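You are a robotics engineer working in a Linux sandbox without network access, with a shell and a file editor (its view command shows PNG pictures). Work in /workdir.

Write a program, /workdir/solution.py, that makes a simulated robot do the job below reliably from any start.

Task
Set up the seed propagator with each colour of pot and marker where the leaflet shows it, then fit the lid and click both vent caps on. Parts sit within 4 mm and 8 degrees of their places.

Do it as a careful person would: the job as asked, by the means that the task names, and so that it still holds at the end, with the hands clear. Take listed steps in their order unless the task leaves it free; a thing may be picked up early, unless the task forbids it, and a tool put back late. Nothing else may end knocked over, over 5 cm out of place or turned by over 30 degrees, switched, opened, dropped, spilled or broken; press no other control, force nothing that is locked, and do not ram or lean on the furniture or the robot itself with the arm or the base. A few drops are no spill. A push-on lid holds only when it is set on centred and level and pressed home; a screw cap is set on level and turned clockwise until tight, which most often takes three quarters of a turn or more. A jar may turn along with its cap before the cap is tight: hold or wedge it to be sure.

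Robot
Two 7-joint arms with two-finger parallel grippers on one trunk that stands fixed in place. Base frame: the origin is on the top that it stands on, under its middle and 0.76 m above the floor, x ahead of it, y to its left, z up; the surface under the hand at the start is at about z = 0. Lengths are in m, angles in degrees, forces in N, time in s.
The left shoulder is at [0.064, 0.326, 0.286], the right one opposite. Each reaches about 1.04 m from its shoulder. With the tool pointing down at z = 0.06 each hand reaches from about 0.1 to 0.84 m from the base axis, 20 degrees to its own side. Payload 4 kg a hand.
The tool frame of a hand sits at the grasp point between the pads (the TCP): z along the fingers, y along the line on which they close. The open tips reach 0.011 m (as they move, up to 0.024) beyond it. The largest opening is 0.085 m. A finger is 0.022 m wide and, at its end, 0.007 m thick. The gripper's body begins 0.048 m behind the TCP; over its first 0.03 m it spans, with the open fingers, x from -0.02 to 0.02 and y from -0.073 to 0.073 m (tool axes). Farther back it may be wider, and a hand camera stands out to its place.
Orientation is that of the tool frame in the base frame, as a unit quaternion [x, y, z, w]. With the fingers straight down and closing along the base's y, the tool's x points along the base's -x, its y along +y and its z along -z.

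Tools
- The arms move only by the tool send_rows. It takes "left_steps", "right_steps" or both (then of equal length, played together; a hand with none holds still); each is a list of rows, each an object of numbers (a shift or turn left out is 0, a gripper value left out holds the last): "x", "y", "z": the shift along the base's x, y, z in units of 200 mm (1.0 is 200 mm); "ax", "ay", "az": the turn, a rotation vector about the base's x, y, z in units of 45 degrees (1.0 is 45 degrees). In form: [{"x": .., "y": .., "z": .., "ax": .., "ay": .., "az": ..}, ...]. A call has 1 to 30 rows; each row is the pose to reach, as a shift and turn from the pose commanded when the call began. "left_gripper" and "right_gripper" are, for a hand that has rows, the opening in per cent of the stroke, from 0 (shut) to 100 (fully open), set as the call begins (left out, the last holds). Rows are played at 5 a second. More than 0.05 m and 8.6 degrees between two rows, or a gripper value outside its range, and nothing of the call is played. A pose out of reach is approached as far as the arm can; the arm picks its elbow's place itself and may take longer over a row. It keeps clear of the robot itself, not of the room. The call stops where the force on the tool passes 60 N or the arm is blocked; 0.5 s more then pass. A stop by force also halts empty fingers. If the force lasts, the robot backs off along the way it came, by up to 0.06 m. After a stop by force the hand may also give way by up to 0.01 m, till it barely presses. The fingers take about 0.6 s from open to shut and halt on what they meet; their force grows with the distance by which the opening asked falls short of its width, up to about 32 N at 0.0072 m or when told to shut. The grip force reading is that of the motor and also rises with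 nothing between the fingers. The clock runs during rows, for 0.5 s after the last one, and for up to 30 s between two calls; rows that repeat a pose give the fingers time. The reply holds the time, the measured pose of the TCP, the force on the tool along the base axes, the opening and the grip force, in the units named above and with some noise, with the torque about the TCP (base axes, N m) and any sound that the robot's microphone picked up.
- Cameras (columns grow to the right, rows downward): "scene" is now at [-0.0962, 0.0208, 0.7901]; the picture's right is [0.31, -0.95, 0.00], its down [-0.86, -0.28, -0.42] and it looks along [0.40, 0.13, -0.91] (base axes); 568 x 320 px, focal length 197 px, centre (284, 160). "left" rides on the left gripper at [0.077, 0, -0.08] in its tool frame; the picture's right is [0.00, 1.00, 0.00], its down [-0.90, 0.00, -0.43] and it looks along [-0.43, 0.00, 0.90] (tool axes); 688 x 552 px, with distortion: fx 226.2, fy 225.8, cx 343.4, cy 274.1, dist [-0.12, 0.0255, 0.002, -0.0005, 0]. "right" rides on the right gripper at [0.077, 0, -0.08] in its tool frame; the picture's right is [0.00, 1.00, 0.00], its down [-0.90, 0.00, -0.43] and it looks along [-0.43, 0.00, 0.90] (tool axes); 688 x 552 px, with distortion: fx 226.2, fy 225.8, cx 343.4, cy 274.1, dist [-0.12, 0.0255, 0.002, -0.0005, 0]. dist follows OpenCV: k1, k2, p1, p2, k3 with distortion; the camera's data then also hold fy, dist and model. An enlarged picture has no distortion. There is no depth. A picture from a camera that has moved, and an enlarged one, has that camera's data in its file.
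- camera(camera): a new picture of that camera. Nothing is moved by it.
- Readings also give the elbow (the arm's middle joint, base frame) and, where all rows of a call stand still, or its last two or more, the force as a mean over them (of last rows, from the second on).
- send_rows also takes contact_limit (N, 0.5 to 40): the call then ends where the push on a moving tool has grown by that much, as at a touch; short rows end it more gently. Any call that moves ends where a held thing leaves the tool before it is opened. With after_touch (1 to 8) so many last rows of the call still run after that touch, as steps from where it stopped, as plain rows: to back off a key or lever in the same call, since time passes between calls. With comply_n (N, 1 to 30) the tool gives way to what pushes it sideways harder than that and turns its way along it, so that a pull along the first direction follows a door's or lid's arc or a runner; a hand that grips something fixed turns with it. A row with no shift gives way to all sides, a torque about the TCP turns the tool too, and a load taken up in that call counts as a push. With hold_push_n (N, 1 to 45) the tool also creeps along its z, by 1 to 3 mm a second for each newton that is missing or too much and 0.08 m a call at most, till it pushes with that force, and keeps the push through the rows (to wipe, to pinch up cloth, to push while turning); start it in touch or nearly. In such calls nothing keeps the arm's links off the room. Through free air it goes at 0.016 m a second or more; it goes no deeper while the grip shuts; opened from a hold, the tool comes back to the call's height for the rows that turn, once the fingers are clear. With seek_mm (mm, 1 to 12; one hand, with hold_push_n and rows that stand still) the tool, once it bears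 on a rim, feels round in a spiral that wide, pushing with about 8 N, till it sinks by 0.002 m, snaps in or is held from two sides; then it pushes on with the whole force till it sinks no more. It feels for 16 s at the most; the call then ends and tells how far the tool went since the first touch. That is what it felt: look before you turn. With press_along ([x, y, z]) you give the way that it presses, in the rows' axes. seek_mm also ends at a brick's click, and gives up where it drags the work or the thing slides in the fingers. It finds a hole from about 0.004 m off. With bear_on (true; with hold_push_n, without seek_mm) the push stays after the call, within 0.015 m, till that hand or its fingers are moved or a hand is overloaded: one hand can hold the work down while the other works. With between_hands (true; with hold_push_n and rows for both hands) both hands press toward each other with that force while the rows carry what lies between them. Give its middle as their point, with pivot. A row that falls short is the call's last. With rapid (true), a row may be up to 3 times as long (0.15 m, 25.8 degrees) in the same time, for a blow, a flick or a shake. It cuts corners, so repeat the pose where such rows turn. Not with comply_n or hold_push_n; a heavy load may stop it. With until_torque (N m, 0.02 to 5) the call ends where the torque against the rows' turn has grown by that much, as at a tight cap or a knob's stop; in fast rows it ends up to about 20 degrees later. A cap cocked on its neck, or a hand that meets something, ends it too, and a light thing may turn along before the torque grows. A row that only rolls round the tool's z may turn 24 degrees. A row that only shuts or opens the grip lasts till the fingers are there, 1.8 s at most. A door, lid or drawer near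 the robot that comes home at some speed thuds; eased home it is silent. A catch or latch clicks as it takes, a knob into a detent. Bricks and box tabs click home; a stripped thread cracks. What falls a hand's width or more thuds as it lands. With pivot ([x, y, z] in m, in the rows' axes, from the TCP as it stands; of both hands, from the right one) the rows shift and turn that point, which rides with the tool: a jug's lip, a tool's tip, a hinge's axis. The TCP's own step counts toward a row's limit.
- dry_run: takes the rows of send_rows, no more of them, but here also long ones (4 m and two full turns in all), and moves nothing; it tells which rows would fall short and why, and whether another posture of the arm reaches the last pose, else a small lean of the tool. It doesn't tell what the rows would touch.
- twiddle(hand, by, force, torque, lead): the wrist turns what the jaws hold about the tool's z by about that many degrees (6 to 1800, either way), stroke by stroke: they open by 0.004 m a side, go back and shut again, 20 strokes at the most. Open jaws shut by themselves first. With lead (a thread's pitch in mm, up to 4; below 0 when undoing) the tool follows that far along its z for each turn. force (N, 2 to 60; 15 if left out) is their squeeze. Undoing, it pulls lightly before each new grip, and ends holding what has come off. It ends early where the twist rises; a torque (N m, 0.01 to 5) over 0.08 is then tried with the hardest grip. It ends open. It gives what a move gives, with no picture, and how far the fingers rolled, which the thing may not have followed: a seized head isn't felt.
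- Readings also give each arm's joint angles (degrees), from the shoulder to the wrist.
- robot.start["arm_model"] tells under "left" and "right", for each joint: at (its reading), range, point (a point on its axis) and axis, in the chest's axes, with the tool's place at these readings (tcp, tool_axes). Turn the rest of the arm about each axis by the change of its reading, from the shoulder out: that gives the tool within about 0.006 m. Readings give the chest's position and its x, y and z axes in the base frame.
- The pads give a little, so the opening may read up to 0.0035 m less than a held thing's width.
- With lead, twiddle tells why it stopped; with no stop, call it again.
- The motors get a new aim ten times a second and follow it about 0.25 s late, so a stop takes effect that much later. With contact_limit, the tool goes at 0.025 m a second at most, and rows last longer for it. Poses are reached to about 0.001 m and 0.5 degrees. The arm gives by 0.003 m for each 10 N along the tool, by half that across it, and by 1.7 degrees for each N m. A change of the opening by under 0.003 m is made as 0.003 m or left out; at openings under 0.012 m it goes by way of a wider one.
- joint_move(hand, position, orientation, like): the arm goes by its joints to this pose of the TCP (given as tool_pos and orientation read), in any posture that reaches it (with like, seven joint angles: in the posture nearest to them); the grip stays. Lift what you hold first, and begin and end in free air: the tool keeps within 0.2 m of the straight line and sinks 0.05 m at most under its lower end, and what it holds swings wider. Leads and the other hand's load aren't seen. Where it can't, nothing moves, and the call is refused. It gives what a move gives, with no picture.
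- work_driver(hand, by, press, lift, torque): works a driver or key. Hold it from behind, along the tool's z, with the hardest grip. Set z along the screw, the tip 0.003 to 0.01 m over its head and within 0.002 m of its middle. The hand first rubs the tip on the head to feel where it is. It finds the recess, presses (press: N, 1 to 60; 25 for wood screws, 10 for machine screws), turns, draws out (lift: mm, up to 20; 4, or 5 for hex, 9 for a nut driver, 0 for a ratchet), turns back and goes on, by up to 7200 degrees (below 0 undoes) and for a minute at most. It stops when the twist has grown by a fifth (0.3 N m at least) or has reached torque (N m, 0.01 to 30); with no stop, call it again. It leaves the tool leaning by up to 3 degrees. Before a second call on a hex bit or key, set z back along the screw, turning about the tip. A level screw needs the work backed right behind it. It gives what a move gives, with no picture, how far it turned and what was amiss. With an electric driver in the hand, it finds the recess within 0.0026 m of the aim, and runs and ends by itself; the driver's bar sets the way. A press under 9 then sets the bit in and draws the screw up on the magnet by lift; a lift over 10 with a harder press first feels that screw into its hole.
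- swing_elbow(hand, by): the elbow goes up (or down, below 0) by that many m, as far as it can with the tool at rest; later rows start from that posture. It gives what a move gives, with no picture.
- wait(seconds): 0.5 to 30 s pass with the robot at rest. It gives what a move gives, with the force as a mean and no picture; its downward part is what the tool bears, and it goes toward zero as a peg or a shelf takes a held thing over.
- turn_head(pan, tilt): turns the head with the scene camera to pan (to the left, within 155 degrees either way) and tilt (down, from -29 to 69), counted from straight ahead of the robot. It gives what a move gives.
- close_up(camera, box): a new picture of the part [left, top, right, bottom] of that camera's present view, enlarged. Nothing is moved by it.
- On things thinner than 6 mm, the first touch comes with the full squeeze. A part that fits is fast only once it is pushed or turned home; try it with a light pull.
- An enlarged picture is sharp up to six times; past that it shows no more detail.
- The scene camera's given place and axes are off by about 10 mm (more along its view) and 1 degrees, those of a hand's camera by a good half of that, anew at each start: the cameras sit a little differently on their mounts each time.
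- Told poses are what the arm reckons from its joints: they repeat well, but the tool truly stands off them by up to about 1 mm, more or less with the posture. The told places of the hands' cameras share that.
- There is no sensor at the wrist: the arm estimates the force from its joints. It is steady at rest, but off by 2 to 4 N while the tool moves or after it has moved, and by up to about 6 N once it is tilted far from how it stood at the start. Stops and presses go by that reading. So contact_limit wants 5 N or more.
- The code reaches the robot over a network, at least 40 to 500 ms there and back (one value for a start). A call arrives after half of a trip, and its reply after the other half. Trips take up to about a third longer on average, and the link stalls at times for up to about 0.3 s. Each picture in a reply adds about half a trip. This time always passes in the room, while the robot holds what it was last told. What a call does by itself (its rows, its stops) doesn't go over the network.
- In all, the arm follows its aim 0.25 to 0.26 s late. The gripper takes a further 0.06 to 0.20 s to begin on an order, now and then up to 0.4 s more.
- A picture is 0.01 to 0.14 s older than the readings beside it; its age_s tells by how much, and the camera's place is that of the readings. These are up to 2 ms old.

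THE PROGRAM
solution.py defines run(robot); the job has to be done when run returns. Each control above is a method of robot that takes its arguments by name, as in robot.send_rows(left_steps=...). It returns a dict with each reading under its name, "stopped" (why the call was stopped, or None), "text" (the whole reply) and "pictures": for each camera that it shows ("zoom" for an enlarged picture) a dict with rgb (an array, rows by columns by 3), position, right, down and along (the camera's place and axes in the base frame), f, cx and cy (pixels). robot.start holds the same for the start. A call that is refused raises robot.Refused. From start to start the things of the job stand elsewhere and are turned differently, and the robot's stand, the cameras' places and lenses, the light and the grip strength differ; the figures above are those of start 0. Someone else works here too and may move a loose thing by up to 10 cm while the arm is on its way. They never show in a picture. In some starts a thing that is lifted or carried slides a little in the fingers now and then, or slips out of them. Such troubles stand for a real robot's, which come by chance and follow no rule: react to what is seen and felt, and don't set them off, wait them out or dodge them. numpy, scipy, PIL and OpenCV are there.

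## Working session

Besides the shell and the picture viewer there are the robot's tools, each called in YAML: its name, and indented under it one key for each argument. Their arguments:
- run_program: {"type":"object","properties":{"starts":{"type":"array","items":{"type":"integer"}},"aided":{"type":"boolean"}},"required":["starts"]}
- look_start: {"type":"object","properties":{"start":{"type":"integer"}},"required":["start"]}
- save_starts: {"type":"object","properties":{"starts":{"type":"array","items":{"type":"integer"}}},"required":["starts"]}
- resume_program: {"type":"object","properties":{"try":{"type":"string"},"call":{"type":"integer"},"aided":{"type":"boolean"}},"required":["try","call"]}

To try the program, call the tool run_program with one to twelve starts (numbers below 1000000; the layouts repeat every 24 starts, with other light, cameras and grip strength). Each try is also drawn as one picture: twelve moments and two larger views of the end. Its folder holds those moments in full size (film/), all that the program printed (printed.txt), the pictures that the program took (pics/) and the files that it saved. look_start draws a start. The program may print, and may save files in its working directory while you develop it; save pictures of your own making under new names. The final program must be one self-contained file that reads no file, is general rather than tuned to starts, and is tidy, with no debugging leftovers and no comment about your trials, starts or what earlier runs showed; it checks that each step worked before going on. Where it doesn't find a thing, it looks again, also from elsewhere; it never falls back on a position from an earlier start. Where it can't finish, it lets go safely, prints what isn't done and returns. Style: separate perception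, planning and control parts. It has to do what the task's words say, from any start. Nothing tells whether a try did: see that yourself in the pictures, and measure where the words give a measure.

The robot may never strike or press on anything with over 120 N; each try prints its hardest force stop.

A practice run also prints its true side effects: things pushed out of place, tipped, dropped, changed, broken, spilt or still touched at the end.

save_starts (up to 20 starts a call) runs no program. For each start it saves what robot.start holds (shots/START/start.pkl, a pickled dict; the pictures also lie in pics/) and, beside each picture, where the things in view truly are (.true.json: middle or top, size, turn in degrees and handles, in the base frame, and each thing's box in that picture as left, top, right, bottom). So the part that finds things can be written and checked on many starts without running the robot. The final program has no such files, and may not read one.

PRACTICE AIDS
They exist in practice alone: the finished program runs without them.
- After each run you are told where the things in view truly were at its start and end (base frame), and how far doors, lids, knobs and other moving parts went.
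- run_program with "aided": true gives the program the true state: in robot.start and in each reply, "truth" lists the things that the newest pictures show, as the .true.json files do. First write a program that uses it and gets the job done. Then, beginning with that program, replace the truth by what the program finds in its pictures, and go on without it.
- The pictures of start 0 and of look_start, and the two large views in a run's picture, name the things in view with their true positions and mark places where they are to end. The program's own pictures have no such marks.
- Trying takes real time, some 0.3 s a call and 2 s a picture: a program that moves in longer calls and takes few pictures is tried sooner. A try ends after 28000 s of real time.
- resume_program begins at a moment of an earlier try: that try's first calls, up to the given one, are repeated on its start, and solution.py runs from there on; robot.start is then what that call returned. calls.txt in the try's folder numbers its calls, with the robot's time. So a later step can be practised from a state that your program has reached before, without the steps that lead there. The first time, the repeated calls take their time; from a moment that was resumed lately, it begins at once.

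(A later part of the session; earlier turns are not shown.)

```bash
cd /workdir; cat src/d_vision.py src/e_search.py
```

```text
# ======================================================================================
# Perception: pictures, and fitting models to them
# ======================================================================================

def ramp(values, zero, one):
    return np.clip((values - zero) / (one - zero), 0, 1)


def band(values, *limits):
    return ramp(values, limits[0], limits[1]) * ramp(values, limits[3], limits[2])


def likeness(colour, hue, sat, value):
    """How much each pixel looks like the named colour, from 0 to 1. Values are shares of the bench's."""
    lit = ramp(value, 0.06, 0.14)
    if colour == "red":
        return band(hue, -30, -20, 11, 17) * ramp(sat, 0.25, 0.38) * lit
    if colour == "orange":
        return band(hue, 13, 18, 28, 33) * ramp(sat + 0.25 * np.clip(value - 0.8, 0, 0.6), 0.62, 0.74) * lit
    if colour == "yellow":
        return band(hue, 31, 37, 58, 68) * ramp(sat + 0.02 * np.clip(hue - 40, -5, 8), 0.62, 0.76) * lit
    if colour == "green":
        return band(hue, 75, 105, 170, 185) * ramp(sat, 0.13, 0.24) * lit
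    if colour == "blue":
        return band(hue, 195, 205, 235, 255) * ramp(sat, 0.22, 0.36) * lit
    if colour == "white":
        return ramp(sat, 0.33, 0.2) * ramp(value, 0.45, 0.62)
    if colour == "soil":
        return ramp(sat, 0.36, 0.24) * ramp(value, 0.72, 0.55)
    if colour == "board":
        return band(hue, 8, 14, 29, 33) * band(sat, 0.15, 0.22, 0.62, 0.7) * ramp(value, 1.05, 0.85)
    return band(hue, 12, 20, 46, 54) * ramp(sat, 0.2, 0.3) * lit


class Picture:
    """A picture without distortion, with the pose of its camera and what stood in its view."""

    def __init__(self, data, mount=np.eye(4), screens=()):
        self.screens = list(screens)
        self.told = pose(Rotation.from_matrix(np.array([data["right"], data["down"], data["along"]]).T).as_matrix(),
                         data["position"])
        self.frame = self.told @ mount
        self.focal, self.centre = data["f"], np.array([data["cx"], data["cy"]])
        rgb = np.ascontiguousarray(data["rgb"][:, :, :3])
        self.inside = np.ones(rgb.shape[:2], bool)
        if data.get("dist") is not None:
            rgb = self._straighten(rgb, data)
        self.size = np.array(rgb.shape[1::-1])
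        self.rgb = cv2.GaussianBlur(rgb.astype(np.float32) / 255, (0, 0), 0.7)
        self._likeness = {}

    def _straighten(self, rgb, data):
        lens = np.array([[self.focal, 0, data["cx"]], [0, data.get("fy", self.focal), data["cy"]], [0, 0, 1]])
        border = np.array([56, 40])
        self.centre = self.centre + border
        ideal = np.array([[self.focal, 0, self.centre[0]], [0, self.focal, self.centre[1]], [0, 0, 1]])
        size = tuple(int(n) for n in rgb.shape[1::-1] + 2 * border)
        cols, rows = cv2.initUndistortRectifyMap(lens, np.asarray(data["dist"], float), None, ideal, size, cv2.CV_32FC1)
        self.inside = (cols > 1) & (cols < rgb.shape[1] - 2) & (rows > 1) & (rows < rgb.shape[0] - 2)
        return cv2.remap(rgb, cols, rows, cv2.INTER_CUBIC, borderMode=cv2.BORDER_REPLICATE)

    @property
    def eye(self):
        return self.frame[:3, 3]

    @cached_property
    def _tones(self):
        hue, sat, value = cv2.split(cv2.cvtColor(self.rgb, cv2.COLOR_RGB2HSV))
        hue = (hue + 60) % 360 - 60
        wood = (hue > 20) & (hue < 45) & (sat > 0.28) & (sat < 0.62)
        return hue, sat, value / (np.percentile(value[wood], 70) if wood.mean() > 0.03 else 0.6)

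    def colour(self, name, gap=0):
        """The likeness to a colour, with lettering and other gaps of up to twice so many pixels filled."""
        if (name, gap) not in self._likeness:
            self._likeness[name, gap] = (likeness(name, *self._tones).astype(np.float32) if gap == 0 else
                                         cv2.morphologyEx(self.colour(name), cv2.MORPH_CLOSE, np.ones((2 * gap + 1,) * 2)))
        return self._likeness[name, gap]

    def project(self, points):
        local = move(inverse(self.frame), points)
        return self.focal * local[..., :2] / np.maximum(local[..., 2:], 1e-4) + self.centre

    def onto(self, pixels, height):
        """Where the rays through these pixels meet a level plane."""
        flat = (np.asarray(pixels, float) - self.centre) / self.focal
        rays = np.concatenate([flat, np.ones_like(flat[..., :1])], axis=-1) @ self.frame[:3, :3].T
        return self.eye + rays * ((height - self.eye[2]) / np.minimum(rays[..., 2:], -0.02))

    def shows(self, points, screens=(), border=3):
        """Which of these points are in the picture and not hidden."""
        pixels = self.project(points)
        seen = np.all((pixels > border) & (pixels < self.size - 1 - border), axis=-1)
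        seen[seen] = self.inside[pixels[seen, 1].astype(int), pixels[seen, 0].astype(int)]
        for body in self.screens + list(screens):
            if seen.any():
                seen[seen] = ~body.cuts(points[seen], self.eye, shrink=-0.8 * MM)
        return seen

    def sample(self, image, pixels):
        pixels = np.asarray(pixels, np.float32)
        return cv2.remap(image, pixels[..., 0], pixels[..., 1], cv2.INTER_LINEAR, borderMode=cv2.BORDER_REPLICATE)


def cone_outline(cone, eye):
    """Points, directions and inward ways of the two lines along which a round wall turns out of sight."""
    low_radius, low, high_radius, high = cone
    flare = (high_radius - low_radius) / (high - low)
    cosine = (low_radius + flare * (eye[2] - low)) / max(np.hypot(eye[0], eye[1]), 1e-6)
    if abs(cosine) >= 0.95:
        return
    heights = np.linspace(low + MM, high - MM, max(2, int((high - low) / STEP)))[:, None]
    for sign in (-1, 1):
        angle = np.arctan2(eye[1], eye[0]) + sign * np.arccos(cosine)
        outward = np.array([np.cos(angle), np.sin(angle), 0])
        points = (low_radius + flare * (heights - low)) * outward + heights * Z
        yield points, np.tile(unit(Z + flare * outward), (len(points), 1)), np.tile(-outward, (len(points), 1))


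def contour(shape, frame, picture, screens):
    """The edge points that the picture should show.

    Returns the points, their directions, the way to their coloured or brighter side, and whether each is an
    outline (the thing against something else) rather than a crease (one of its faces against a darker one).
    """
    edges, eye = shape.edges, move(inverse(frame), picture.eye)
    distance = np.linalg.norm(eye - edges["point"], axis=1)
    facing = dots(edges["normal"], unit(eye - edges["point"])[:, None])
    bright = edges["tone"] * (0.55 + 0.45 * np.clip(1.2 * edges["normal"] @ frame[2, :3], -0.5, 1))
    breadth = edges["width"] * facing * picture.focal / distance[:, None]
    crease = (breadth.min(axis=1) > 2) & (bright.min(axis=1) < 0.8 * bright.max(axis=1))
    outline = edges["convex"] & (facing.min(axis=1) < 0) & (facing.max(axis=1) > 0)
    side = np.where(crease, bright.argmax(axis=1), facing.argmax(axis=1))
    keep = crease | outline
    parts = [(edges["point"][keep], edges["along"][keep], edges["inward"][keep, side[keep]],
              outline[keep], edges["bare"][keep])]
    for cone in shape.cones:
        for points, along, inward in cone_outline(cone, eye):
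            parts.append((points, along, inward, np.ones(len(points), bool), np.zeros(len(points), bool)))
    points, along, inward, outline, bare = (np.concatenate(column) for column in zip(*parts))
    own = Body("own", np.eye(4), shape.solids)
    keep = ~own.cuts(points, eye, shrink=0.3 * MM)
    keep &= ~outline | bare | ~own.cuts(points, points + 0.2 * unit(points - eye), shrink=0.3 * MM)
    keep[keep] = picture.shows(move(frame, points[keep]), screens)
    return points[keep], along[keep], inward[keep], outline[keep]


def match(outlined, colour, frame, picture, reach):
    """Looks across each edge point for the picture's edge, as far as reach.

    Returns how each point's pixel moves with a twist of the thing and with a swelling of its outline, how far
    off the edge was found (pixels), how clear it was (0 to 1), and the size of a pixel at the thing.
    """
    points, along, inward, outline = outlined
    pixels = picture.project(move(frame, points))
    ahead = unit(picture.project(move(frame, points + 1e-4 * along)) - pixels)
    across = np.c_[ahead[:, 1], -ahead[:, 0]]
    across *= np.where(dots(across, picture.project(move(frame, points + 1e-4 * inward)) - pixels) > 0, -1, 1)[:, None]
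    to_camera = inverse(picture.frame) @ frame
    local = move(to_camera, points)
    pixel = np.median(np.abs(local[:, 2])) / picture.focal
    span = np.clip(reach / pixel, 2.0, 45.0)
    steps = np.arange(-int(span) - 4, int(span) + 5)
    lines = pixels[:, None] + steps[:, None] * across[:, None]
    rgb = np.mean([picture.sample(picture.rgb, lines + side * ahead[:, None]) for side in (-1, 0, 1)], axis=0)
    own = picture.sample(picture.colour(colour, int(min(1.6 * MM / pixel + 0.3, 20))), lines)
    change = (rgb[:, 3:-1] - rgb[:, 1:-3]) / (rgb[:, 2:-2].mean(axis=2, keepdims=True) + 0.1)
    slope = np.where(outline[:, None], np.linalg.norm(change, axis=2) / 1.7, np.maximum(-change.mean(axis=2), 0))
    before = np.maximum(own[:, :-4], own[:, 1:-3])
    gate = np.where(outline[:, None], np.clip(1.5 * (before - own[:, 4:]), 0, 1), 0.3 + 0.7 * before)
    peak = (slope[:, 1:-1] >= slope[:, :-2]) & (slope[:, 1:-1] > slope[:, 2:])
    clear = np.tanh(slope / 0.08)[:, 1:-1] * gate[:, 1:-1] * peak
    steps = steps[3:-3]
    best = np.argmax(clear * (0.3 + slope[:, 1:-1]) * np.exp(-(steps / span) ** 2), axis=1)
    rows = np.arange(len(best))
    left, top, right = (slope[rows, best + index] for index in range(3))
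    offset = steps[best] + np.clip(0.5 * (left - right) / np.minimum(left - 2 * top + right, -1e-6), -0.5, 0.5)
    pull = np.c_[across, -dots(across, local[:, :2]) / local[:, 2]] * picture.focal / local[:, 2:] @ to_camera[:3, :3]
    return np.c_[pull, np.cross(points, pull), outline], offset, clear[rows, best], pixel


class Fit:
    """A thing's pose as found in pictures: quality is the share of its edges that were seen where they belong."""

    def __init__(self, frame, quality=0.0, count=0, information=None):
        self.frame, self.quality, self.count = frame, quality, count
        self.information = np.zeros((6, 6)) if information is None else information
        self.good = quality > 0.55 and count > 25


LOOSE = stiffness(0.03, 0.6)


def fit(shape, colour, frame, pictures, screens=(), prior=LOOSE, reach=6 * MM, expected=None):
    """Moves a model from the given pose until its edges lie on those of the pictures.

    prior tells how firmly the pose is held to the expected one (by default the given one). Blur may swell
    or shrink all outlines alike; that is a seventh unknown.
    """
    expected = frame if expected is None else expected
    prior = np.pad(prior, (0, 1)) + np.diag([0] * 6 + [1 / 0.4 ** 2])
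    reaches = [reach * 0.6 ** index for index in range(8) if reach * 0.6 ** index > 0.9 * MM] + [0.8 * MM] * 2
    for index, reach in enumerate(reaches):
        if index % 2 == 0:
            outlines = [(picture, contour(shape, frame, picture, screens)) for picture in pictures]
        found = [match(outlined, colour, frame, picture, reach) for picture, outlined in outlines if len(outlined[0]) > 5]
        if not found:
            return Fit(frame)
        pull, offset, clear = (np.concatenate([part[column] for part in found]) for column in range(3))
        pixel = np.concatenate([np.full(len(part[1]), part[3]) for part in found])
        trust = clear * np.concatenate([np.full(len(part[1]), min(1.0, 60 / len(part[1]))) for part in found])
        spread = np.maximum(0.4 * reach / pixel, 0.7)
        drift, change = np.r_[to_twist(inverse(expected) @ frame), 0], np.zeros(7)
        for _ in range(4):
            weight = trust / (1 + ((offset - pull @ change) / spread) ** 2) ** 2 / spread ** 2
            information = pull.T @ (weight[:, None] * pull)
            change = np.linalg.solve(information + prior, pull.T @ (weight * offset) - prior @ drift)
        frame = frame @ from_twist(change[:6])
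    good = (clear > 0.3) & (np.abs(offset - pull @ change) < np.maximum(0.45 * MM / pixel, 1.0))
    return Fit(frame, good.mean(), len(good), information[:6, :6])


class Plan:
    """A picture laid flat on a level plane above the bench, in square cells."""

    def __init__(self, picture, height, cell):
        self.picture, self.height, self.cell = picture, height, cell
        self.corner = np.array([-0.2, -0.95])
        xs, ys = np.meshgrid(np.arange(self.corner[0], 0.8, cell), np.arange(self.corner[1], 0.85, cell))
        self.points = np.dstack([xs, ys, np.full_like(xs, height)])
        self.pixels = picture.project(self.points)

    def colour(self, name):
        return self.picture.sample(self.picture.colour(name), self.pixels)

    def seen(self, screens, explained=()):
        """1 where the plane is in view and the line of sight goes on to the top past all explained things, else 0."""
        stride, eye = max(int(round(6 * MM / self.cell)), 1), self.picture.eye
        coarse = self.points[stride // 2::stride, stride // 2::stride]
        points = coarse.reshape(-1, 3)
        ground = eye + (points - eye) * eye[2] / (eye[2] - self.height)
        seen = self.picture.shows(points, screens) & (ground[:, 0] < BENCH_DEPTH)
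        for body in explained:
            seen[seen] = ~body.cuts(ground[seen], eye, shrink=-3 * MM)
        seen = seen.reshape(coarse.shape[:2]).astype(np.float32)
        return cv2.resize(seen, self.points.shape[1::-1], interpolation=cv2.INTER_NEAREST)

    def cells(self, points):
        """Where the lines of sight through these points meet the plane, in cells."""
        eye = self.picture.eye
        scale = (eye[2] - self.height) / np.maximum(eye[2] - points[:, 2:], 0.05)
        return (eye[:2] + (points[:, :2] - eye[:2]) * scale - self.corner) / self.cell

    def stencil(self, shape, frame):
        """Masks of a thing's colour, of what lies round it and of its soil, and the cell of their first corner."""
        outlines = [self.cells(move(frame, solid.corners())) for solid in shape.solids]
        rim = int(np.clip(shape.reach / 6, 6 * MM, 14 * MM) / self.cell) + 1
        first = np.floor(np.concatenate(outlines).min(axis=0)).astype(int) - rim
        size = np.ceil(np.concatenate(outlines).max(axis=0)).astype(int) + rim + 1 - first
        inside, soil = np.zeros((2, size[1], size[0]), np.uint8)
        layers = [(inside, outline) for outline in outlines]
        if shape.soil is not None and move(inverse(frame), self.picture.eye)[2] > 2 * shape.soil[1]:
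            layers.append((soil, self.cells(move(frame, shape.soil[0] * compass(16) + (shape.soil[1] + 4 * MM) * Z))))
        for mask, outline in layers:
            cv2.fillConvexPoly(mask, cv2.convexHull(np.round(16 * (outline - first)).astype(np.int32)), 1, shift=4)
        around = cv2.dilate(inside, cv2.getStructuringElement(cv2.MORPH_ELLIPSE, (2 * rim + 1,) * 2))
        inside &= 1 - soil
        around &= 1 - cv2.dilate(inside, np.ones((3, 3), np.uint8))
        return np.array([inside, around, soil], np.float32), first


def stencil_scores(stencil, first, layers, slack):
    """How well a stencil suits the layers (colour, soil, seen) at each shift of up to slack cells."""
    size = np.array(stencil.shape[:0:-1]) + 2 * slack
    colour, soil, seen = (cv2.getRectSubPix(layer, size.tolist(), (first - slack + (size - 1) / 2).tolist()) for layer in layers)

    def mean(layer, mask):
        area = cv2.matchTemplate(seen, mask, cv2.TM_CCORR) + 0.01
        return cv2.matchTemplate(layer, mask, cv2.TM_CCORR) / area, area / (mask.sum() + 1)

    (inside, inside_seen), (around, around_seen) = mean(colour, stencil[0]), mean(colour, stencil[1])
    scores = (inside - around) * ramp(inside_seen, 0.25, 0.6) * ramp(around_seen, 0.2, 0.5)
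    if stencil[2].any():
        scores *= 1 - (1 - mean(soil, stencil[2])[0]) * min(stencil[2].sum() / stencil[0].sum(), 0.6)
    return scores


def search(shape, colour, picture, screens, explained, most=4):
    """Places on the bench where the picture may show a shape, best first, each with its likeliest poses."""
    region = np.array([(-0.04, -0.8), (0.62, 0.72)])
    height = np.median(np.concatenate([move(shape.rests[0], solid.corners())[:, 2] for solid in shape.solids]))
    plan = Plan(picture, min(height, 0.11) + BOARD_TOP / 2, np.clip(shape.reach / 45, 2 * MM, 6 * MM))
    if picture.eye[2] < plan.height + 0.05:
        return []
    seen = plan.seen(screens, explained)
    layers = (plan.colour(colour) * seen, plan.colour("soil") * seen, seen)
    counts = np.ceil(np.ptp(region, axis=0) / np.clip(1.3 * shape.reach, 0.08, 0.2)).astype(int)
    tile = np.ptp(region, axis=0) / counts
    slack, near = (tile / 2 / plan.cell + 1).astype(int), int((tile.max() + shape.reach) / 2 / plan.cell)
    found = []
    for spot in region[0] + tile * (np.array(list(np.ndindex(*counts))) + 0.5):
        col, row = ((spot - plan.corner) / plan.cell).astype(int)
        if np.linalg.norm(spot - picture.eye[:2]) > 0.5 or layers[0][max(row - near, 0):row + near, max(col - near, 0):col + near].sum() * plan.cell ** 2 < (shape.reach / 6) ** 2:
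            continue
        for rest in shape.rests:
            frame = shift(*spot, BOARD_TOP / 2) @ rest
            scores = stencil_scores(*plan.stencil(shape, frame), layers, slack)
            row, col = np.unravel_index(np.argmax(scores), scores.shape)
            found.append((scores[row, col], shift(*((col, row) - slack) * plan.cell) @ frame))
    found = [frame for score, frame in sorted(found, key=lambda entry: -entry[0]) if score > 0.13]
    places = []
    while found and len(places) < most:
        here = np.linalg.norm(move(np.array(found), shape.middle[None])[:, 0] - move(found[0], shape.middle), axis=1) < 0.7 * shape.reach
        places.append(list(itertools.compress(found, here))[:4])
        found = list(itertools.compress(found, ~here))
    return places


def bench_end(picture, screens, side):
    """How far to the left (side 1) or right (side -1) the picture shows the wood of the bench's top to go on."""
    plan = Plan(picture, 0.0, 5 * MM)
    seen = plan.seen(screens) * (plan.points[..., 0] > 0)
    wooden = (plan.colour("wood") * seen).sum(axis=1) > np.maximum(0.2 * seen.sum(axis=1), 8)
    ys = plan.points[:, 0, 1]
    outward = np.flatnonzero(side * ys > 0.48)[::side]
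    return ys[outward[np.argmin(np.r_[wooden[outward][:-1], False])]] - side * 0.01


INKS = {"red": (0.6, 0.2, 0.2), "white": (0.33, 0.33, 0.33), "blue": (0.2, 0.3, 0.5), "yellow": (0.48, 0.38, 0.14)}
PANELS = np.array([(x, 0, z) for x in (-0.105, 0.09) for z in (0.14, 0.24)])
POT_PANEL = (-104, [(-5.2, 65.5), (20.8, 60.5), (-16.8, 42.5), (9.3, 38)], 5.3)
MARKER_PANEL = (-9, [(-11.2, 68), (15.2, 62.8), (-22.5, 46.8), (4, 40.8)], 2)


def read_panel(picture, page, panel):
    """The colours that one of the leaflet's drawings gives the base's four places, or None if it is unclear.

    A panel is, in mm: its left border on the page, where the four parts are drawn as counted from the middle
    and the foot of the green tray, and how far beside each such spot the arrow leaves the part free.
    """
    left, spots, beside = panel
    xs, zs = np.meshgrid(np.arange(left - 3, left + 100, 0.5), np.arange(130, 250, 0.5))
    rgb = picture.sample(picture.rgb, picture.project(move(page, np.dstack([xs, 0 * xs, zs]) * MM)))
    inks = rgb / np.percentile(rgb, 80, axis=(0, 1))
    inks /= inks.sum(axis=2, keepdims=True) + 1e-6
    green = cv2.morphologyEx(np.uint8(inks[..., 1] - inks[..., ::2].max(axis=2) > 0.025), cv2.MORPH_CLOSE, np.ones((5, 5)))
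    count, labels, stats, _ = cv2.connectedComponentsWithStats(green)
    if count < 2:
        return None
    tray = labels == 1 + np.argmax(stats[1:, cv2.CC_STAT_AREA])
    if abs(np.ptp(xs[tray]) - 88) > 7:
        return None
    xs, zs, colours = xs - (xs[tray].min() + xs[tray].max()) / 2, zs - zs[tray].min(), []
    for x, z in spots:
        ink = np.median(inks[(np.abs(np.abs(xs - x) - beside) < 1.5) & (np.abs(zs - z) < 1.5)], axis=0)
        colours.append(min(INKS, key=lambda name: np.linalg.norm(ink - INKS[name])))
    return colours if len(set(colours)) == len(spots) else None
```

```bash
cd /workdir; cat src/f_eyes.py src/g_planning.py
```

```text
def settled(shape, frame):
    """The pose made level if it nearly is; a round thing that leans is turned so that its y stays level."""
    if tilt_of(frame) < 5 * DEG:
        return levelled(frame, frame[2, 3])
    if shape.round and tilt_of(frame) < 175 * DEG:
        across = unit(np.cross(Z, frame[:3, 2]))
        return pose(np.c_[np.cross(across, frame[:3, 2]), across, frame[:3, 2]], frame[:3, 3])
    return frame


def misfit(shape, frame, goal):
    """How far a thing's middle is from where the goal has it, and by what angle it is turned from it."""
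    offset = np.linalg.norm(move(frame, shape.middle) - move(goal, shape.middle))
    if shape.round:
        return offset, angle_between(frame[:3, 2], goal[:3, 2])
    return offset, min(np.linalg.norm(to_twist(inverse(goal @ spin) @ frame)[3:]) for spin in shape.turns)


def within(shape, frame, goal, distance, angle):
    offset, turned = misfit(shape, frame, goal)
    return offset < distance and turned < angle


def grounded(frame, upward, tilt):
    """The prior for a thing at this pose that slides and turns freely on a level top, but rises and tips only so much."""
    return restrained(frame, shift(*frame[:3, 3]), (0.03, 0.03, upward), (tilt, tilt, 0.6))


def best_of(fits):
    """The first of the fits that leaves no doubt, or else the best."""
    seen = []
    for found in fits:
        if found.good and found.quality > 0.75:
            return found
        seen.append(found)
    return max(seen, key=lambda entry: (entry.good, entry.quality))


class Eyes:
    """Takes pictures with the cameras on the hands, and finds things in them."""

    def __init__(self, machine, bench):
        self.machine, self.bench = machine, bench
        self.lenses = {arm: machine.robot.start["pictures"][arm.side] for arm in machine.arms}
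        self.cameras = {arm: inverse(arm.frame) @ Picture(self.lenses[arm]).told for arm in machine.arms}
        self.mounts = {arm: np.eye(4) for arm in machine.arms}

    def picture(self, arm, data):
        screens = [body for other in self.machine.arms for body in other.bodies()[:-1 if other is arm else None]]
        return Picture(data, self.mounts[arm], [MAST] + screens)

    def wide(self, arm):
        return self.picture(arm, self.machine.call("camera", camera=arm.side)["pictures"][arm.side])

    def close(self, arm, points, margin=0.015):
        """An enlarged picture of the points and so much round them."""
        lens, local = self.lenses[arm], move(inverse(arm.frame @ self.cameras[arm] @ self.mounts[arm]), points)
        flat = np.clip(local[:, :2] / np.maximum(local[:, 2:], 0.01), -1.5, 1.5)
        square = dots(flat, flat)[:, None]
        pixels = lens["f"] * flat * (1 + lens["dist"][0] * square + lens["dist"][1] * square ** 2) + (lens["cx"], lens["cy"])
        size = np.array(lens["rgb"].shape[1::-1])
        spread = np.ptp(pixels, axis=0) + 2 * margin * lens["f"] / np.median(local[:, 2])
        extent = size * np.clip(np.max(spread / size), 1 / 6, 0.8)
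        corner = np.clip((pixels.min(axis=0) + pixels.max(axis=0) - extent) / 2, 0, size - extent)
        reply = self.machine.call("close_up", camera=arm.side, box=[int(n) for n in (*corner, *(corner + extent))])
        return self.picture(arm, reply["pictures"]["zoom"])

    def fit(self, thing, pictures, frame, prior, reach, **options):
        screens = self.bench.bodies([other for other in self.bench.things if other is thing or other.lost])
        return fit(thing.shape, thing.colour, frame, pictures, screens, prior, reach, **options)

    def resting(self, thing, pictures, frame, reach, upward):
        """Fits a thing that rests near this pose, about so far above or below it at most."""
        flat = thing.shape.reach > 0.1
        found = self.fit(thing, pictures, frame, grounded(frame, upward, (0.3 if flat else 4) * DEG), reach)
        found.frame = settled(thing.shape, found.frame)
        if tilt_of(found.frame) < DEG:
            level = self.fit(thing, pictures, found.frame, grounded(found.frame, upward, 0.1 * DEG), 1.5 * MM)
            level.frame = settled(thing.shape, level.frame)
            return level
        return found

    def locate(self, thing, pictures, reach=8 * MM):
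        """Measures a thing near where it is thought to rest, and tells whether it is there."""
        found = self.resting(thing, pictures, thing.frame, reach, (0.5 if thing.shape is MARKER else 2) * MM)
        thing.lost = not found.good
        if found.good:
            thing.frame = found.frame
        return found.good

    def check(self, thing, arm, reach=8 * MM):
        return self.locate(thing, [self.close(arm, thing.corners)], reach)

    def candidates(self, thing, picture):
        """For each place where a wide picture may show a lost thing, some poses, the likeliest first."""
        bench, shape = self.bench, thing.shape
        known = [other for other in bench.things if not other.lost]
        alike = [other.body() for other in known if other.colour == thing.colour or other is bench.leaflet
                 or (other is bench.lid and thing.colour == "white")]
        for place in search(shape, thing.colour, picture, [other.body() for other in known], alike):
            guesses = [self.resting(thing, [picture], frame, max(shape.reach / 8, 8 * MM), 6 * MM) for frame in place]
            guesses.sort(key=lambda guess: -guess.quality)
            if guesses[0].quality > 0.35:
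                yield [guess.frame for guess in guesses] + place

    def spot(self, thing, arm, picture):
        """Searches a wide picture for a lost thing, and makes sure of it in an enlarged one."""
        for frames in self.candidates(thing, picture):
            zoom = self.close(arm, move(frames[0], thing.shape.corners))
            found = best_of(self.resting(thing, [zoom], frame, 8 * MM, 6 * MM) for frame in frames)
            if found.good and move(found.frame, thing.shape.corners)[:, 2].min() > -0.012:
                thing.frame, thing.lost = found.frame, False
                return

    def held(self, arm, pictures, local):
        """Measures the thing in a hand, which may have slid or swung from this pose in the tool's frame."""
        thing, pinch = arm.load, arm.frame @ shift(z=tip_reach(arm.opening) - 0.01)
        start = arm.frame @ local
        guesses = [start] + [turned_about(start, turn(pinch[:3, 1], angle * DEG), pinch[:3, 3]) for angle in (9, -9, 20, -20, 35, -35)]
        guesses += [raised(guess, -drop) for drop in (6 * MM, 12 * MM) for guess in guesses[:3]]
        slack = (np.array([3, 1, 3]) * MM, np.array([2, 5, 2]) * DEG)
        best = best_of(self.fit(thing, pictures, guess, restrained(guess, pinch, *slack), 5 * MM) for guess in guesses)
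        if not best.good:
            raise Trouble(f"the {thing.name} cannot be made out in the hand")
        return inverse(arm.frame) @ best.frame

    def anchored(self, arm, anchor, thing):
        """A picture of a thing whose camera is put right by a second one, of an anchor whose pose is known."""
        reference, picture = self.close(arm, anchor.corners), self.close(arm, thing.corners)
        found = self.fit(anchor, [reference], anchor.frame, restrained(anchor.frame, shift(*anchor.middle), 2 * MM, 0.2 * DEG), 5 * MM)
        if found.good:
            picture.frame = anchor.frame @ inverse(found.frame) @ picture.frame
        return picture

    def read_leaflet(self, arm):
        """The colours for the rings and for the slots, each None if it cannot be read."""
        page = self.bench.leaflet.frame
        picture = self.close(arm, move(page, PANELS))
        return [read_panel(picture, page, panel) for panel in (POT_PANEL, MARKER_PANEL)]

    def calibrate(self, arm, pictures):
        """Finds how the camera sits on a hand from its pictures of the base. Tells whether they all agree."""
        base, sights = self.bench.base, []
        for picture in pictures:
            found = self.fit(base, [picture], base.frame, LOOSE, 18 * MM)
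            if found.good:
                spread = np.linalg.inv(found.information + LOOSE) + np.linalg.inv(stiffness(0.3 * MM, 0.06 * DEG))
                sights.append((picture.told, inverse(picture.frame) @ found.frame, np.linalg.cholesky(np.linalg.inv(spread)).T))
        if len(sights) < 3:
            return False

        def misses(values):
            return [to_twist(inverse(told @ from_twist(values[6:]) @ seen) @ base.frame @ from_twist(values[:6])) for told, seen, _ in sights]

        def residuals(values):
            frame = base.frame @ from_twist(values[:6])
            priors = [frame[2:3, 3] / (0.7 * MM), frame[:2, 2] / (0.1 * DEG), values[6:9] / (7 * MM), values[9:] / (0.7 * DEG)]
            return np.concatenate(priors + [sight[2] @ miss for sight, miss in zip(sights, misses(values))])

        values = least_squares(residuals, np.zeros(12), loss="soft_l1", f_scale=2, x_scale=MM).x
        if max(np.linalg.norm(miss[:2]) for miss in misses(values)) > 2 * MM:
            return False
        base.frame, self.mounts[arm] = settled(BASE, base.frame @ from_twist(values[:6])), from_twist(values[6:])
        return True


# ======================================================================================
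# Planning
# ======================================================================================

BACK_OFF = 0.075    # from where the hand looks at a thing and goes straight in
TRANSIT = 0.012     # room to spare on the way from place to place
TAKE_GAP = 7 * MM   # between each pad and a thing before it is taken
PUT_GAP = 4.5 * MM  # and once it is let go
CAMERA_AT = np.array([0.077, 0, -0.08])

Grasp = namedtuple("Grasp", "cost arm hold tool posture")


class Chain:
    """The joints of one arm. Angles are in radians, and every method takes a stack of postures or poses."""

    def __init__(self, model, chest):
        self.points, self.axes = move(chest, model["point"]), unit(model["axis"]) @ chest[:3, :3].T
        self.tool = chest @ pose(Rotation.from_matrix(np.transpose(model["tool_axes"])).as_matrix(), model["tcp"])
        self.at, (self.low, self.high) = np.radians(model["at"]), np.radians(model["range"]).T
        self.upper, self.fore = np.linalg.norm(self.points[[3, 5]] - self.points[[1, 3]], axis=1)
        self.hand = np.linalg.norm(self.tool[:3, 3] - self.points[5])
        self.shoulder = np.r_[self.points[0, :2], self.points[1, 2]]

    def forward(self, joints):
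        """The tool's pose, and a point on each joint's axis and that axis."""
        frames, points, axes = np.tile(np.eye(4), (len(joints), 1, 1)), [], []
        for point, axis, angles in zip(self.points, self.axes, (joints - self.at).T):
            points.append(frames[:, :3, :3] @ point + frames[:, :3, 3])
            axes.append(frames[:, :3, :3] @ axis)
            step = np.tile(np.eye(4), (len(joints), 1, 1))
            step[:, :3, :3] = Rotation.from_rotvec(angles[:, None] * axis).as_matrix()
            step[:, :3, 3] = point - step[:, :3, :3] @ point
            frames = frames @ step
        return frames @ self.tool, np.stack(points, axis=1), np.stack(axes, axis=1)

    def guess(self, frames):
        """Postures with the elbow up that nearly reach the poses."""
        reach = frames[:, :3, 3] - self.hand * frames[:, :3, 2] - self.shoulder
        span = np.clip(np.linalg.norm(reach, axis=1), 0.2, self.upper + self.fore - 0.01)
        joints = np.zeros((len(frames), 7))
        joints[:, 0] = np.sign(self.axes[0, 2]) * np.arctan2(reach[:, 1], reach[:, 0])
        joints[:, 1] = angle_between(reach, Z) - np.arccos((self.upper ** 2 + span ** 2 - self.fore ** 2) / (2 * self.upper * span))
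        joints[:, 3] = np.arccos((span ** 2 - self.upper ** 2 - self.fore ** 2) / (2 * self.upper * self.fore))
        tools, _, axes = self.forward(joints)
        basis = np.stack([np.cross(axes[:, 5], axes[:, 4]), axes[:, 5], axes[:, 4]], axis=2)
        rest = basis.transpose(0, 2, 1) @ frames[:, :3, :3] @ tools[:, :3, :3].transpose(0, 2, 1) @ basis
        roll = np.arctan2(rest[:, 1, 2], rest[:, 0, 2])
        flip = np.abs(roll) > 110 * DEG
        joints[:, 4] = roll + np.pi * flip
        joints[:, 5] = np.arccos(np.clip(rest[:, 2, 2], -1, 1)) * np.where(flip, -1, 1)
        joints[:, 6] = np.sign(dots(axes[:, 4], axes[:, 6])) * np.arctan2(rest[:, 2, 1], -rest[:, 2, 0]) + np.pi * flip
        return (joints + np.pi) % (2 * np.pi) - np.pi

    def solve(self, frames, seeds=None):
        """The postures next to the seeds that reach the poses with the upper arm's roll kept, and which do."""
        joints = self.guess(frames) if seeds is None else np.array(np.broadcast_to(seeds, (len(frames), 7)))
        for _ in range(12):
            tools, points, axes = self.forward(joints)
            turns = Rotation.from_matrix(frames[:, :3, :3] @ tools[:, :3, :3].transpose(0, 2, 1)).as_rotvec()
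            miss = np.c_[frames[:, :3, 3] - tools[:, :3, 3], 0.3 * turns]
            effect = np.concatenate([np.cross(axes, tools[:, None, :3, 3] - points), 0.3 * axes], axis=2)
            effect[:, 2] = 0
            step = (effect @ np.linalg.solve(effect.transpose(0, 2, 1) @ effect + 1e-5 * np.eye(6), miss[..., None]))[..., 0]
            joints += step / np.maximum(np.abs(step).max(axis=1, keepdims=True) / 0.4, 1)
        within = (joints > self.low + 2 * DEG) & (joints < self.high - 2 * DEG)
        return joints, (np.abs(miss).max(axis=1) < 1e-4) & within.all(axis=1)

    def strain(self, joints):
        """A cost for postures near a joint's limit or with the elbow or wrist nearly straight."""
        spare = np.minimum(joints - self.low, self.high - joints)
        spare = np.c_[spare, np.abs(joints[:, 5]) - 8 * DEG, joints[:, 3] - 15 * DEG]
        return 40 * (np.maximum(1 - spare / (14 * DEG), 0) ** 2).sum(axis=1)


@lru_cache(maxsize=64)
def hand_probes(*openings):
    """Points on the hand with the fingers at each of these openings, and the room that each point needs."""
    groups = [(HOUSING + [CAMERA_CASE], 0.035, 0.01), (knuckles(max(openings)), 0.02, 0.004)]
    groups += [(pads(opening), 0.008, MM) for opening in openings]
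    points = [np.concatenate([block.surface(spacing) for block in blocks]) for blocks, spacing, _ in groups]
    return np.concatenate(points), np.concatenate([np.full(len(part), group[2]) for part, group in zip(points, groups)])


def clearances(chain, joints, bodies, openings, load=None, ample=0.04):
    """The room to spare between an arm, with the points of its load, and each body; the last row is to itself."""
    tools, points, _ = chain.forward(joints)
    probes, needs = hand_probes(*np.round(openings, 3))
    if load is not None:
        probes, needs = np.r_[probes, load], np.r_[needs, np.full(len(load), 2 * MM)]
    middle = (probes.min(axis=0) + probes.max(axis=0)) / 2
    reach = np.max(np.linalg.norm(probes - middle, axis=1) + needs)
    probes, middles = move(tools, probes), move(tools, middle[None])[:, 0]
    corners = [points[:, 1], points[:, 3], points[:, 5], tools[:, :3, 3] - 0.2 * tools[:, :3, 2]]
    links = np.concatenate([np.linspace(a, b, 7, axis=1)[:, 1:] for a, b in zip(corners, corners[1:])], axis=1)
    rooms = []
    for body in bodies:
        room = (body.distance(links, exact_within=0.11) - np.repeat([0.065, 0.06, 0.055], 6)).min(axis=1)
        near = body.distance(middles, exact_within=0) < reach + ample
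        if near.any():
            room[near] = np.minimum(room[near], (body.distance(probes[near], exact_within=ample) - needs).min(axis=1))
        rooms.append(room)
    own = [distance_to_line(probes[:, ::3], points[:, None, 1], end) for end in (points[:, None, 3], chain.shoulder * (1, 1, 0))]
    return np.minimum(rooms + [(np.minimum(*own) - needs[::3]).min(axis=1) - 0.055], ample)


def rise_to_carry(shape, frame):
    """How far to lift a thing so that it passes over the pots, and the lid over the markers too."""
    return max((0.115 if shape is LID else 0.09) - move(frame, shape.corners)[:, 2].min(), 0.04)


class Planner:
    """Chooses holds, places, camera views and the ways between them. It moves nothing."""

    def __init__(self, bench, arms):
        self.bench, self.arms = bench, arms
        self.homes = {arm: arm.chain.solve((shift(0.33, arm.chain.shoulder[1], 0.3) @ turn(Z, np.pi) @ DOWN)[None])[0][0] for arm in arms}

    def home(self, arm, roll=None):
        """A posture with the hand high above the bench in front of its own shoulder."""
        return np.r_[self.homes[arm][:6], np.clip(arm.joints[6], -2, 2) if roll is None else roll]

    def obstacles(self, arm, without=(), now=False):
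        """What is in an arm's way, now or once the other arm, if its hand is empty, has gone home."""
        other = next(other for other in self.arms if other is not arm)
        posture = other.joints if now or other.load else self.home(other)
        return self.bench.room() + self.bench.bodies([*without, arm.load]) + other.bodies(posture)

    def airspace(self, arm, now=False):
        """The obstacles for a hand that is on its way or looks about."""
        return self.obstacles(arm, now=now) + [Body("low air", np.eye(4), [Block((-1, -2, -1), (2, 2, self.bench.unsafe_below))])]

    def route(self, arm, goal):
        """Postures to go through, one after the other, that take the arm to the goal clear of everything."""
        ends = np.array([arm.joints, goal])
        bodies = self.airspace(arm, now=True)
        load = None if arm.load is None else move(arm.load.local, arm.load.shape.surface)
        need = np.minimum(clearances(arm.chain, ends, bodies, [arm.opening], load).min(axis=1) - 3 * MM, TRANSIT)
        for detour in self._detours(arm, ends):
            path = [ends[0], *detour, ends[1]]
            samples = np.concatenate([np.linspace(a, b, int(np.abs(b - a).max() / (3 * DEG)) + 3) for a, b in zip(path, path[1:])])
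            if np.all(clearances(arm.chain, samples, bodies, [arm.opening], load).min(axis=1) >= need):
                return path[1:]
        raise Trouble(f"no clear way for the {arm.side} arm")

    def _detours(self, arm, ends):
        yield []
        tools, lifted = arm.chain.forward(ends)[0], []
        for rise in (0.03, 0.06, 0.1, 0.15):
            joints, reached = arm.chain.solve(raised(tools, rise), ends)
            lifted.append(np.where(reached[:, None], joints, ends))
            yield from (lifted[-1][:1], lifted[-1][1:], lifted[-1])
        middles = [self.home(arm, roll) for roll in (ends[:, 6].mean(), *ends[:, 6])]
        scatter = np.random.default_rng(0).normal(size=(40, 7)) * (30, 15, 0, 15, 15, 15, 40) * DEG
        middles += list(np.clip((middles[0] + ends.mean(axis=0)) / 2 + scatter, arm.chain.low + 0.1, arm.chain.high - 0.1))
        for middle in middles:
            yield [middle]
            yield [lifted[1][0], middle, lifted[1][1]]

    def rate(self, arm, frames, openings, bodies, rise):
        """The cost of working at each tool pose, going in and out along the fingers and straight up and down.

        Returns the costs, endless where it cannot be done, and the postures when backed off and when raised.
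        """
        joints, possible = arm.chain.solve(frames)
        costs = np.where(possible, 0.3 * angle_between(frames[:, :3, 2], -Z) / DEG, np.inf)
        tight, strain, postures = np.full(len(frames), 0.015), np.zeros(len(frames)), []
        flat = np.array([body.name == "top" or body.name.startswith("board") for body in bodies] + [False])
        for station in (frames, backed(frames, BACK_OFF / 2), raised(frames, rise / 3), backed(frames, BACK_OFF), raised(frames, rise)):
            live = np.flatnonzero(np.isfinite(costs))
            postures.append(joints.copy())
            if len(live):
                postures[-1][live], reached = arm.chain.solve(station[live], joints[live])
                room = clearances(arm.chain, postures[-1][live], bodies, openings)
                steady = np.abs(postures[-1] - joints)[live].max(axis=1) < 45 * DEG
                costs[live[~(reached & steady & (room.min(axis=0) > 0))]] = np.inf
                tight[live] = np.minimum(tight[live], room[~flat].min(axis=0))
                strain[live] = np.maximum(strain[live], arm.chain.strain(postures[-1][live]))
        travel = np.abs(joints - arm.joints).max(axis=1) / DEG
        return costs + 60 * (1 - tight / 0.015) ** 2 + strain + 0.04 * travel, postures[3], postures[4]

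    def _holds(self, arm, thing, frame, gap, extra):
        """The costs of every hold of a thing at this pose, by hold and by turn, with the tool's poses and postures."""
        shape, bodies = thing.shape, self.obstacles(arm, [thing]) + extra
        tools = np.array([frame @ np.array(shape.turns) @ hold.frame for hold in shape.holds])
        widths, count = np.array([hold.width for hold in shape.holds]), len(shape.turns)
        costs, postures = np.zeros((len(widths), count)), np.zeros((len(widths), count, 7))
        for width in set(widths):
            rated = self.rate(arm, tools[widths == width].reshape(-1, 4, 4), [width, width + 2 * gap], bodies, rise_to_carry(shape, frame))
            costs[widths == width], postures[widths == width] = rated[0].reshape(-1, count), rated[1].reshape(-1, count, 7)
        return costs, tools, postures

    def grasp(self, thing, start, goal, extra=()):
        """The best way, if any, to take a thing at one pose such that the same hand can put it at another."""
        options = []
        for arm in self.arms:
            taking, tools, postures = self._holds(arm, thing, start, TAKE_GAP, list(extra))
            if np.isfinite(taking).any():
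                putting = self._holds(arm, thing, goal, PUT_GAP, list(extra))[0].min(axis=1)
                costs = taking + (putting + [0.5 * abs(hold.lean) / DEG for hold in thing.shape.holds])[:, None]
                best = np.unravel_index(np.argmin(costs), costs.shape)
                options.append(Grasp(costs[best], arm, thing.shape.holds[best[0]], tools[best], postures[best]))
        return min((option for option in options if np.isfinite(option.cost)), key=lambda option: option.cost, default=None)

    def delivery(self, arm, seat):
        """The seat with the held thing turned as suits the arm best, and the posture above it; or None."""
        shape = arm.load.shape
        costs, _, postures = self.rate(arm, seat.frame @ np.array(shape.turns) @ inverse(arm.load.local),
                                       [arm.opening, arm.opening + 2 * PUT_GAP], self.obstacles(arm), rise_to_carry(shape, seat.frame))
        best = np.argmin(costs)
        return (Seat(seat.host, seat.local @ shape.turns[best], seat.entry), postures[best]) if np.isfinite(costs[best]) else None

    def poke(self, arm, thing):
        """The tool's pose with the shut finger tips on a thing's top, and the posture above it."""
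        tools = shift(*thing.middle[:2], thing.corners[:, 2].max() + tip_reach(0)) @ np.array(spins(12)) @ DOWN
        costs, postures, _ = self.rate(arm, tools, [0], self.obstacles(arm, [thing]), 0.04)
        if not np.isfinite(costs).any():
            raise Trouble(f"the {thing.name} cannot be reached from above")
        return tools[np.argmin(costs)], postures[np.argmin(costs)]

    def free_places(self, thing):
        """Seats on the bare top or on a board, the roomiest and nearest first."""
        spots = np.array([(x, y, 0) for x in np.arange(0.1, 0.55, 0.02) for y in np.arange(-0.44, 0.6, 0.02)])
        radius = np.linalg.norm(thing.shape.corners[:, :2], axis=1).max()
        room, level = np.full(len(spots), 0.1), np.ones(len(spots), bool)
        for board in (board for board in self.bench.boards if board.frame is not None):
            beyond = (np.abs(move(inverse(board.frame), spots)) - BOARD.corners.max(axis=0))[:, :2].max(axis=1)
            spots[beyond < 0, 2] = BOARD_TOP
            level &= np.abs(beyond) > radius + 5 * MM
        for body in self.bench.room()[:1] + self.bench.bodies([thing, *self.bench.boards]):
            room = np.minimum(room, body.distance(spots + 0.02 * Z) - radius)
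        level &= (spots[:, 1] < self.bench.ends["left"] - 0.1) & (room > 0.015)
        merit = np.where(level, room - 0.1 * np.linalg.norm(spots - thing.middle, axis=1), -np.inf)
        while np.isfinite(merit).any():
            spot = spots[np.argmax(merit)]
            merit[np.linalg.norm(spots - spot, axis=1) < 0.06] = -np.inf
            yield Seat(None, shift(*spot))

    def can_bring(self, thing, seat):
        if thing.carrier in self.arms:
            return self.delivery(thing.carrier, seat) is not None
        return self.grasp(thing, thing.frame, seat.frame) is not None

    def stopover(self, thing, goal, extra=()):
        """A free place to which a thing can be brought and from which it can be taken to its goal."""
        for place in itertools.islice(self.free_places(thing), 25):
            if self.can_bring(thing, place) and self.grasp(thing, place.frame, goal, extra):
                return place
        raise Trouble(f"there is no way to get hold of the {thing.name} for its place")

    def lookouts(self, near=()):
        """Points to look at, each with a way to look: round the given points first, then all over the bench."""
        for point, way in itertools.product(near, compass(3)):
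            yield point * (1, 1, 0), unit(0.5 * way - Z)
        for way, x, y in itertools.product(compass(4)[[0, 2, 1, 3]], (0.33, 0.15, 0.48), (0, 0.33, -0.33)):
            yield np.array([x, y, 0]), unit(0.45 * way - Z)

    def view(self, arms, points, distance, wishes, without=()):
        """An arm and a posture from which its camera sees the points, looking about along one of the wished ways."""
        target, options = np.mean(points, axis=0), []
        tools = np.array([spin @ turn(Y, -lean) @ DOWN for lean in leans(60) for spin in spins(18)])
        rays = tools[:, :3, :3] @ unit((-0.15, 0, 1))
        tools[:, :3, 3] = target - distance * rays - tools[:, :3, :3] @ CAMERA_AT
        off = angle_between(rays[:, None], np.atleast_2d(wishes)).min(axis=1) / DEG
        tools, rays, off = tools[off < 50], rays[off < 50], off[off < 50]
        for arm in arms:
            joints, possible = arm.chain.solve(tools)
            if not possible.any():
                continue
            joints, count = joints[possible], possible.sum()
            room = clearances(arm.chain, joints, self.airspace(arm), [arm.opening]).min(axis=0)
            eyes = np.repeat(target - distance * rays[possible], len(points), axis=0)
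            hidden = np.any([body.cuts(np.tile(points, (count, 1)), eyes, shrink=MM)
                             for body in self.obstacles(arm, without) + arm.bodies()[:1]], axis=0).reshape(count, -1)
            costs = (off[possible] + 100 * hidden.mean(axis=1) + arm.chain.strain(joints) + 30 * (1 - room / 0.04) ** 2
                     + 0.05 * np.abs(joints - arm.joints).max(axis=1) / DEG)
            options += [(cost, arm, posture) for cost, spare, posture in zip(costs, room, joints) if spare > TRANSIT]
        if not options:
            raise Trouble("there is no place to look from")
        return min(options, key=lambda option: option[0])[1:]
```

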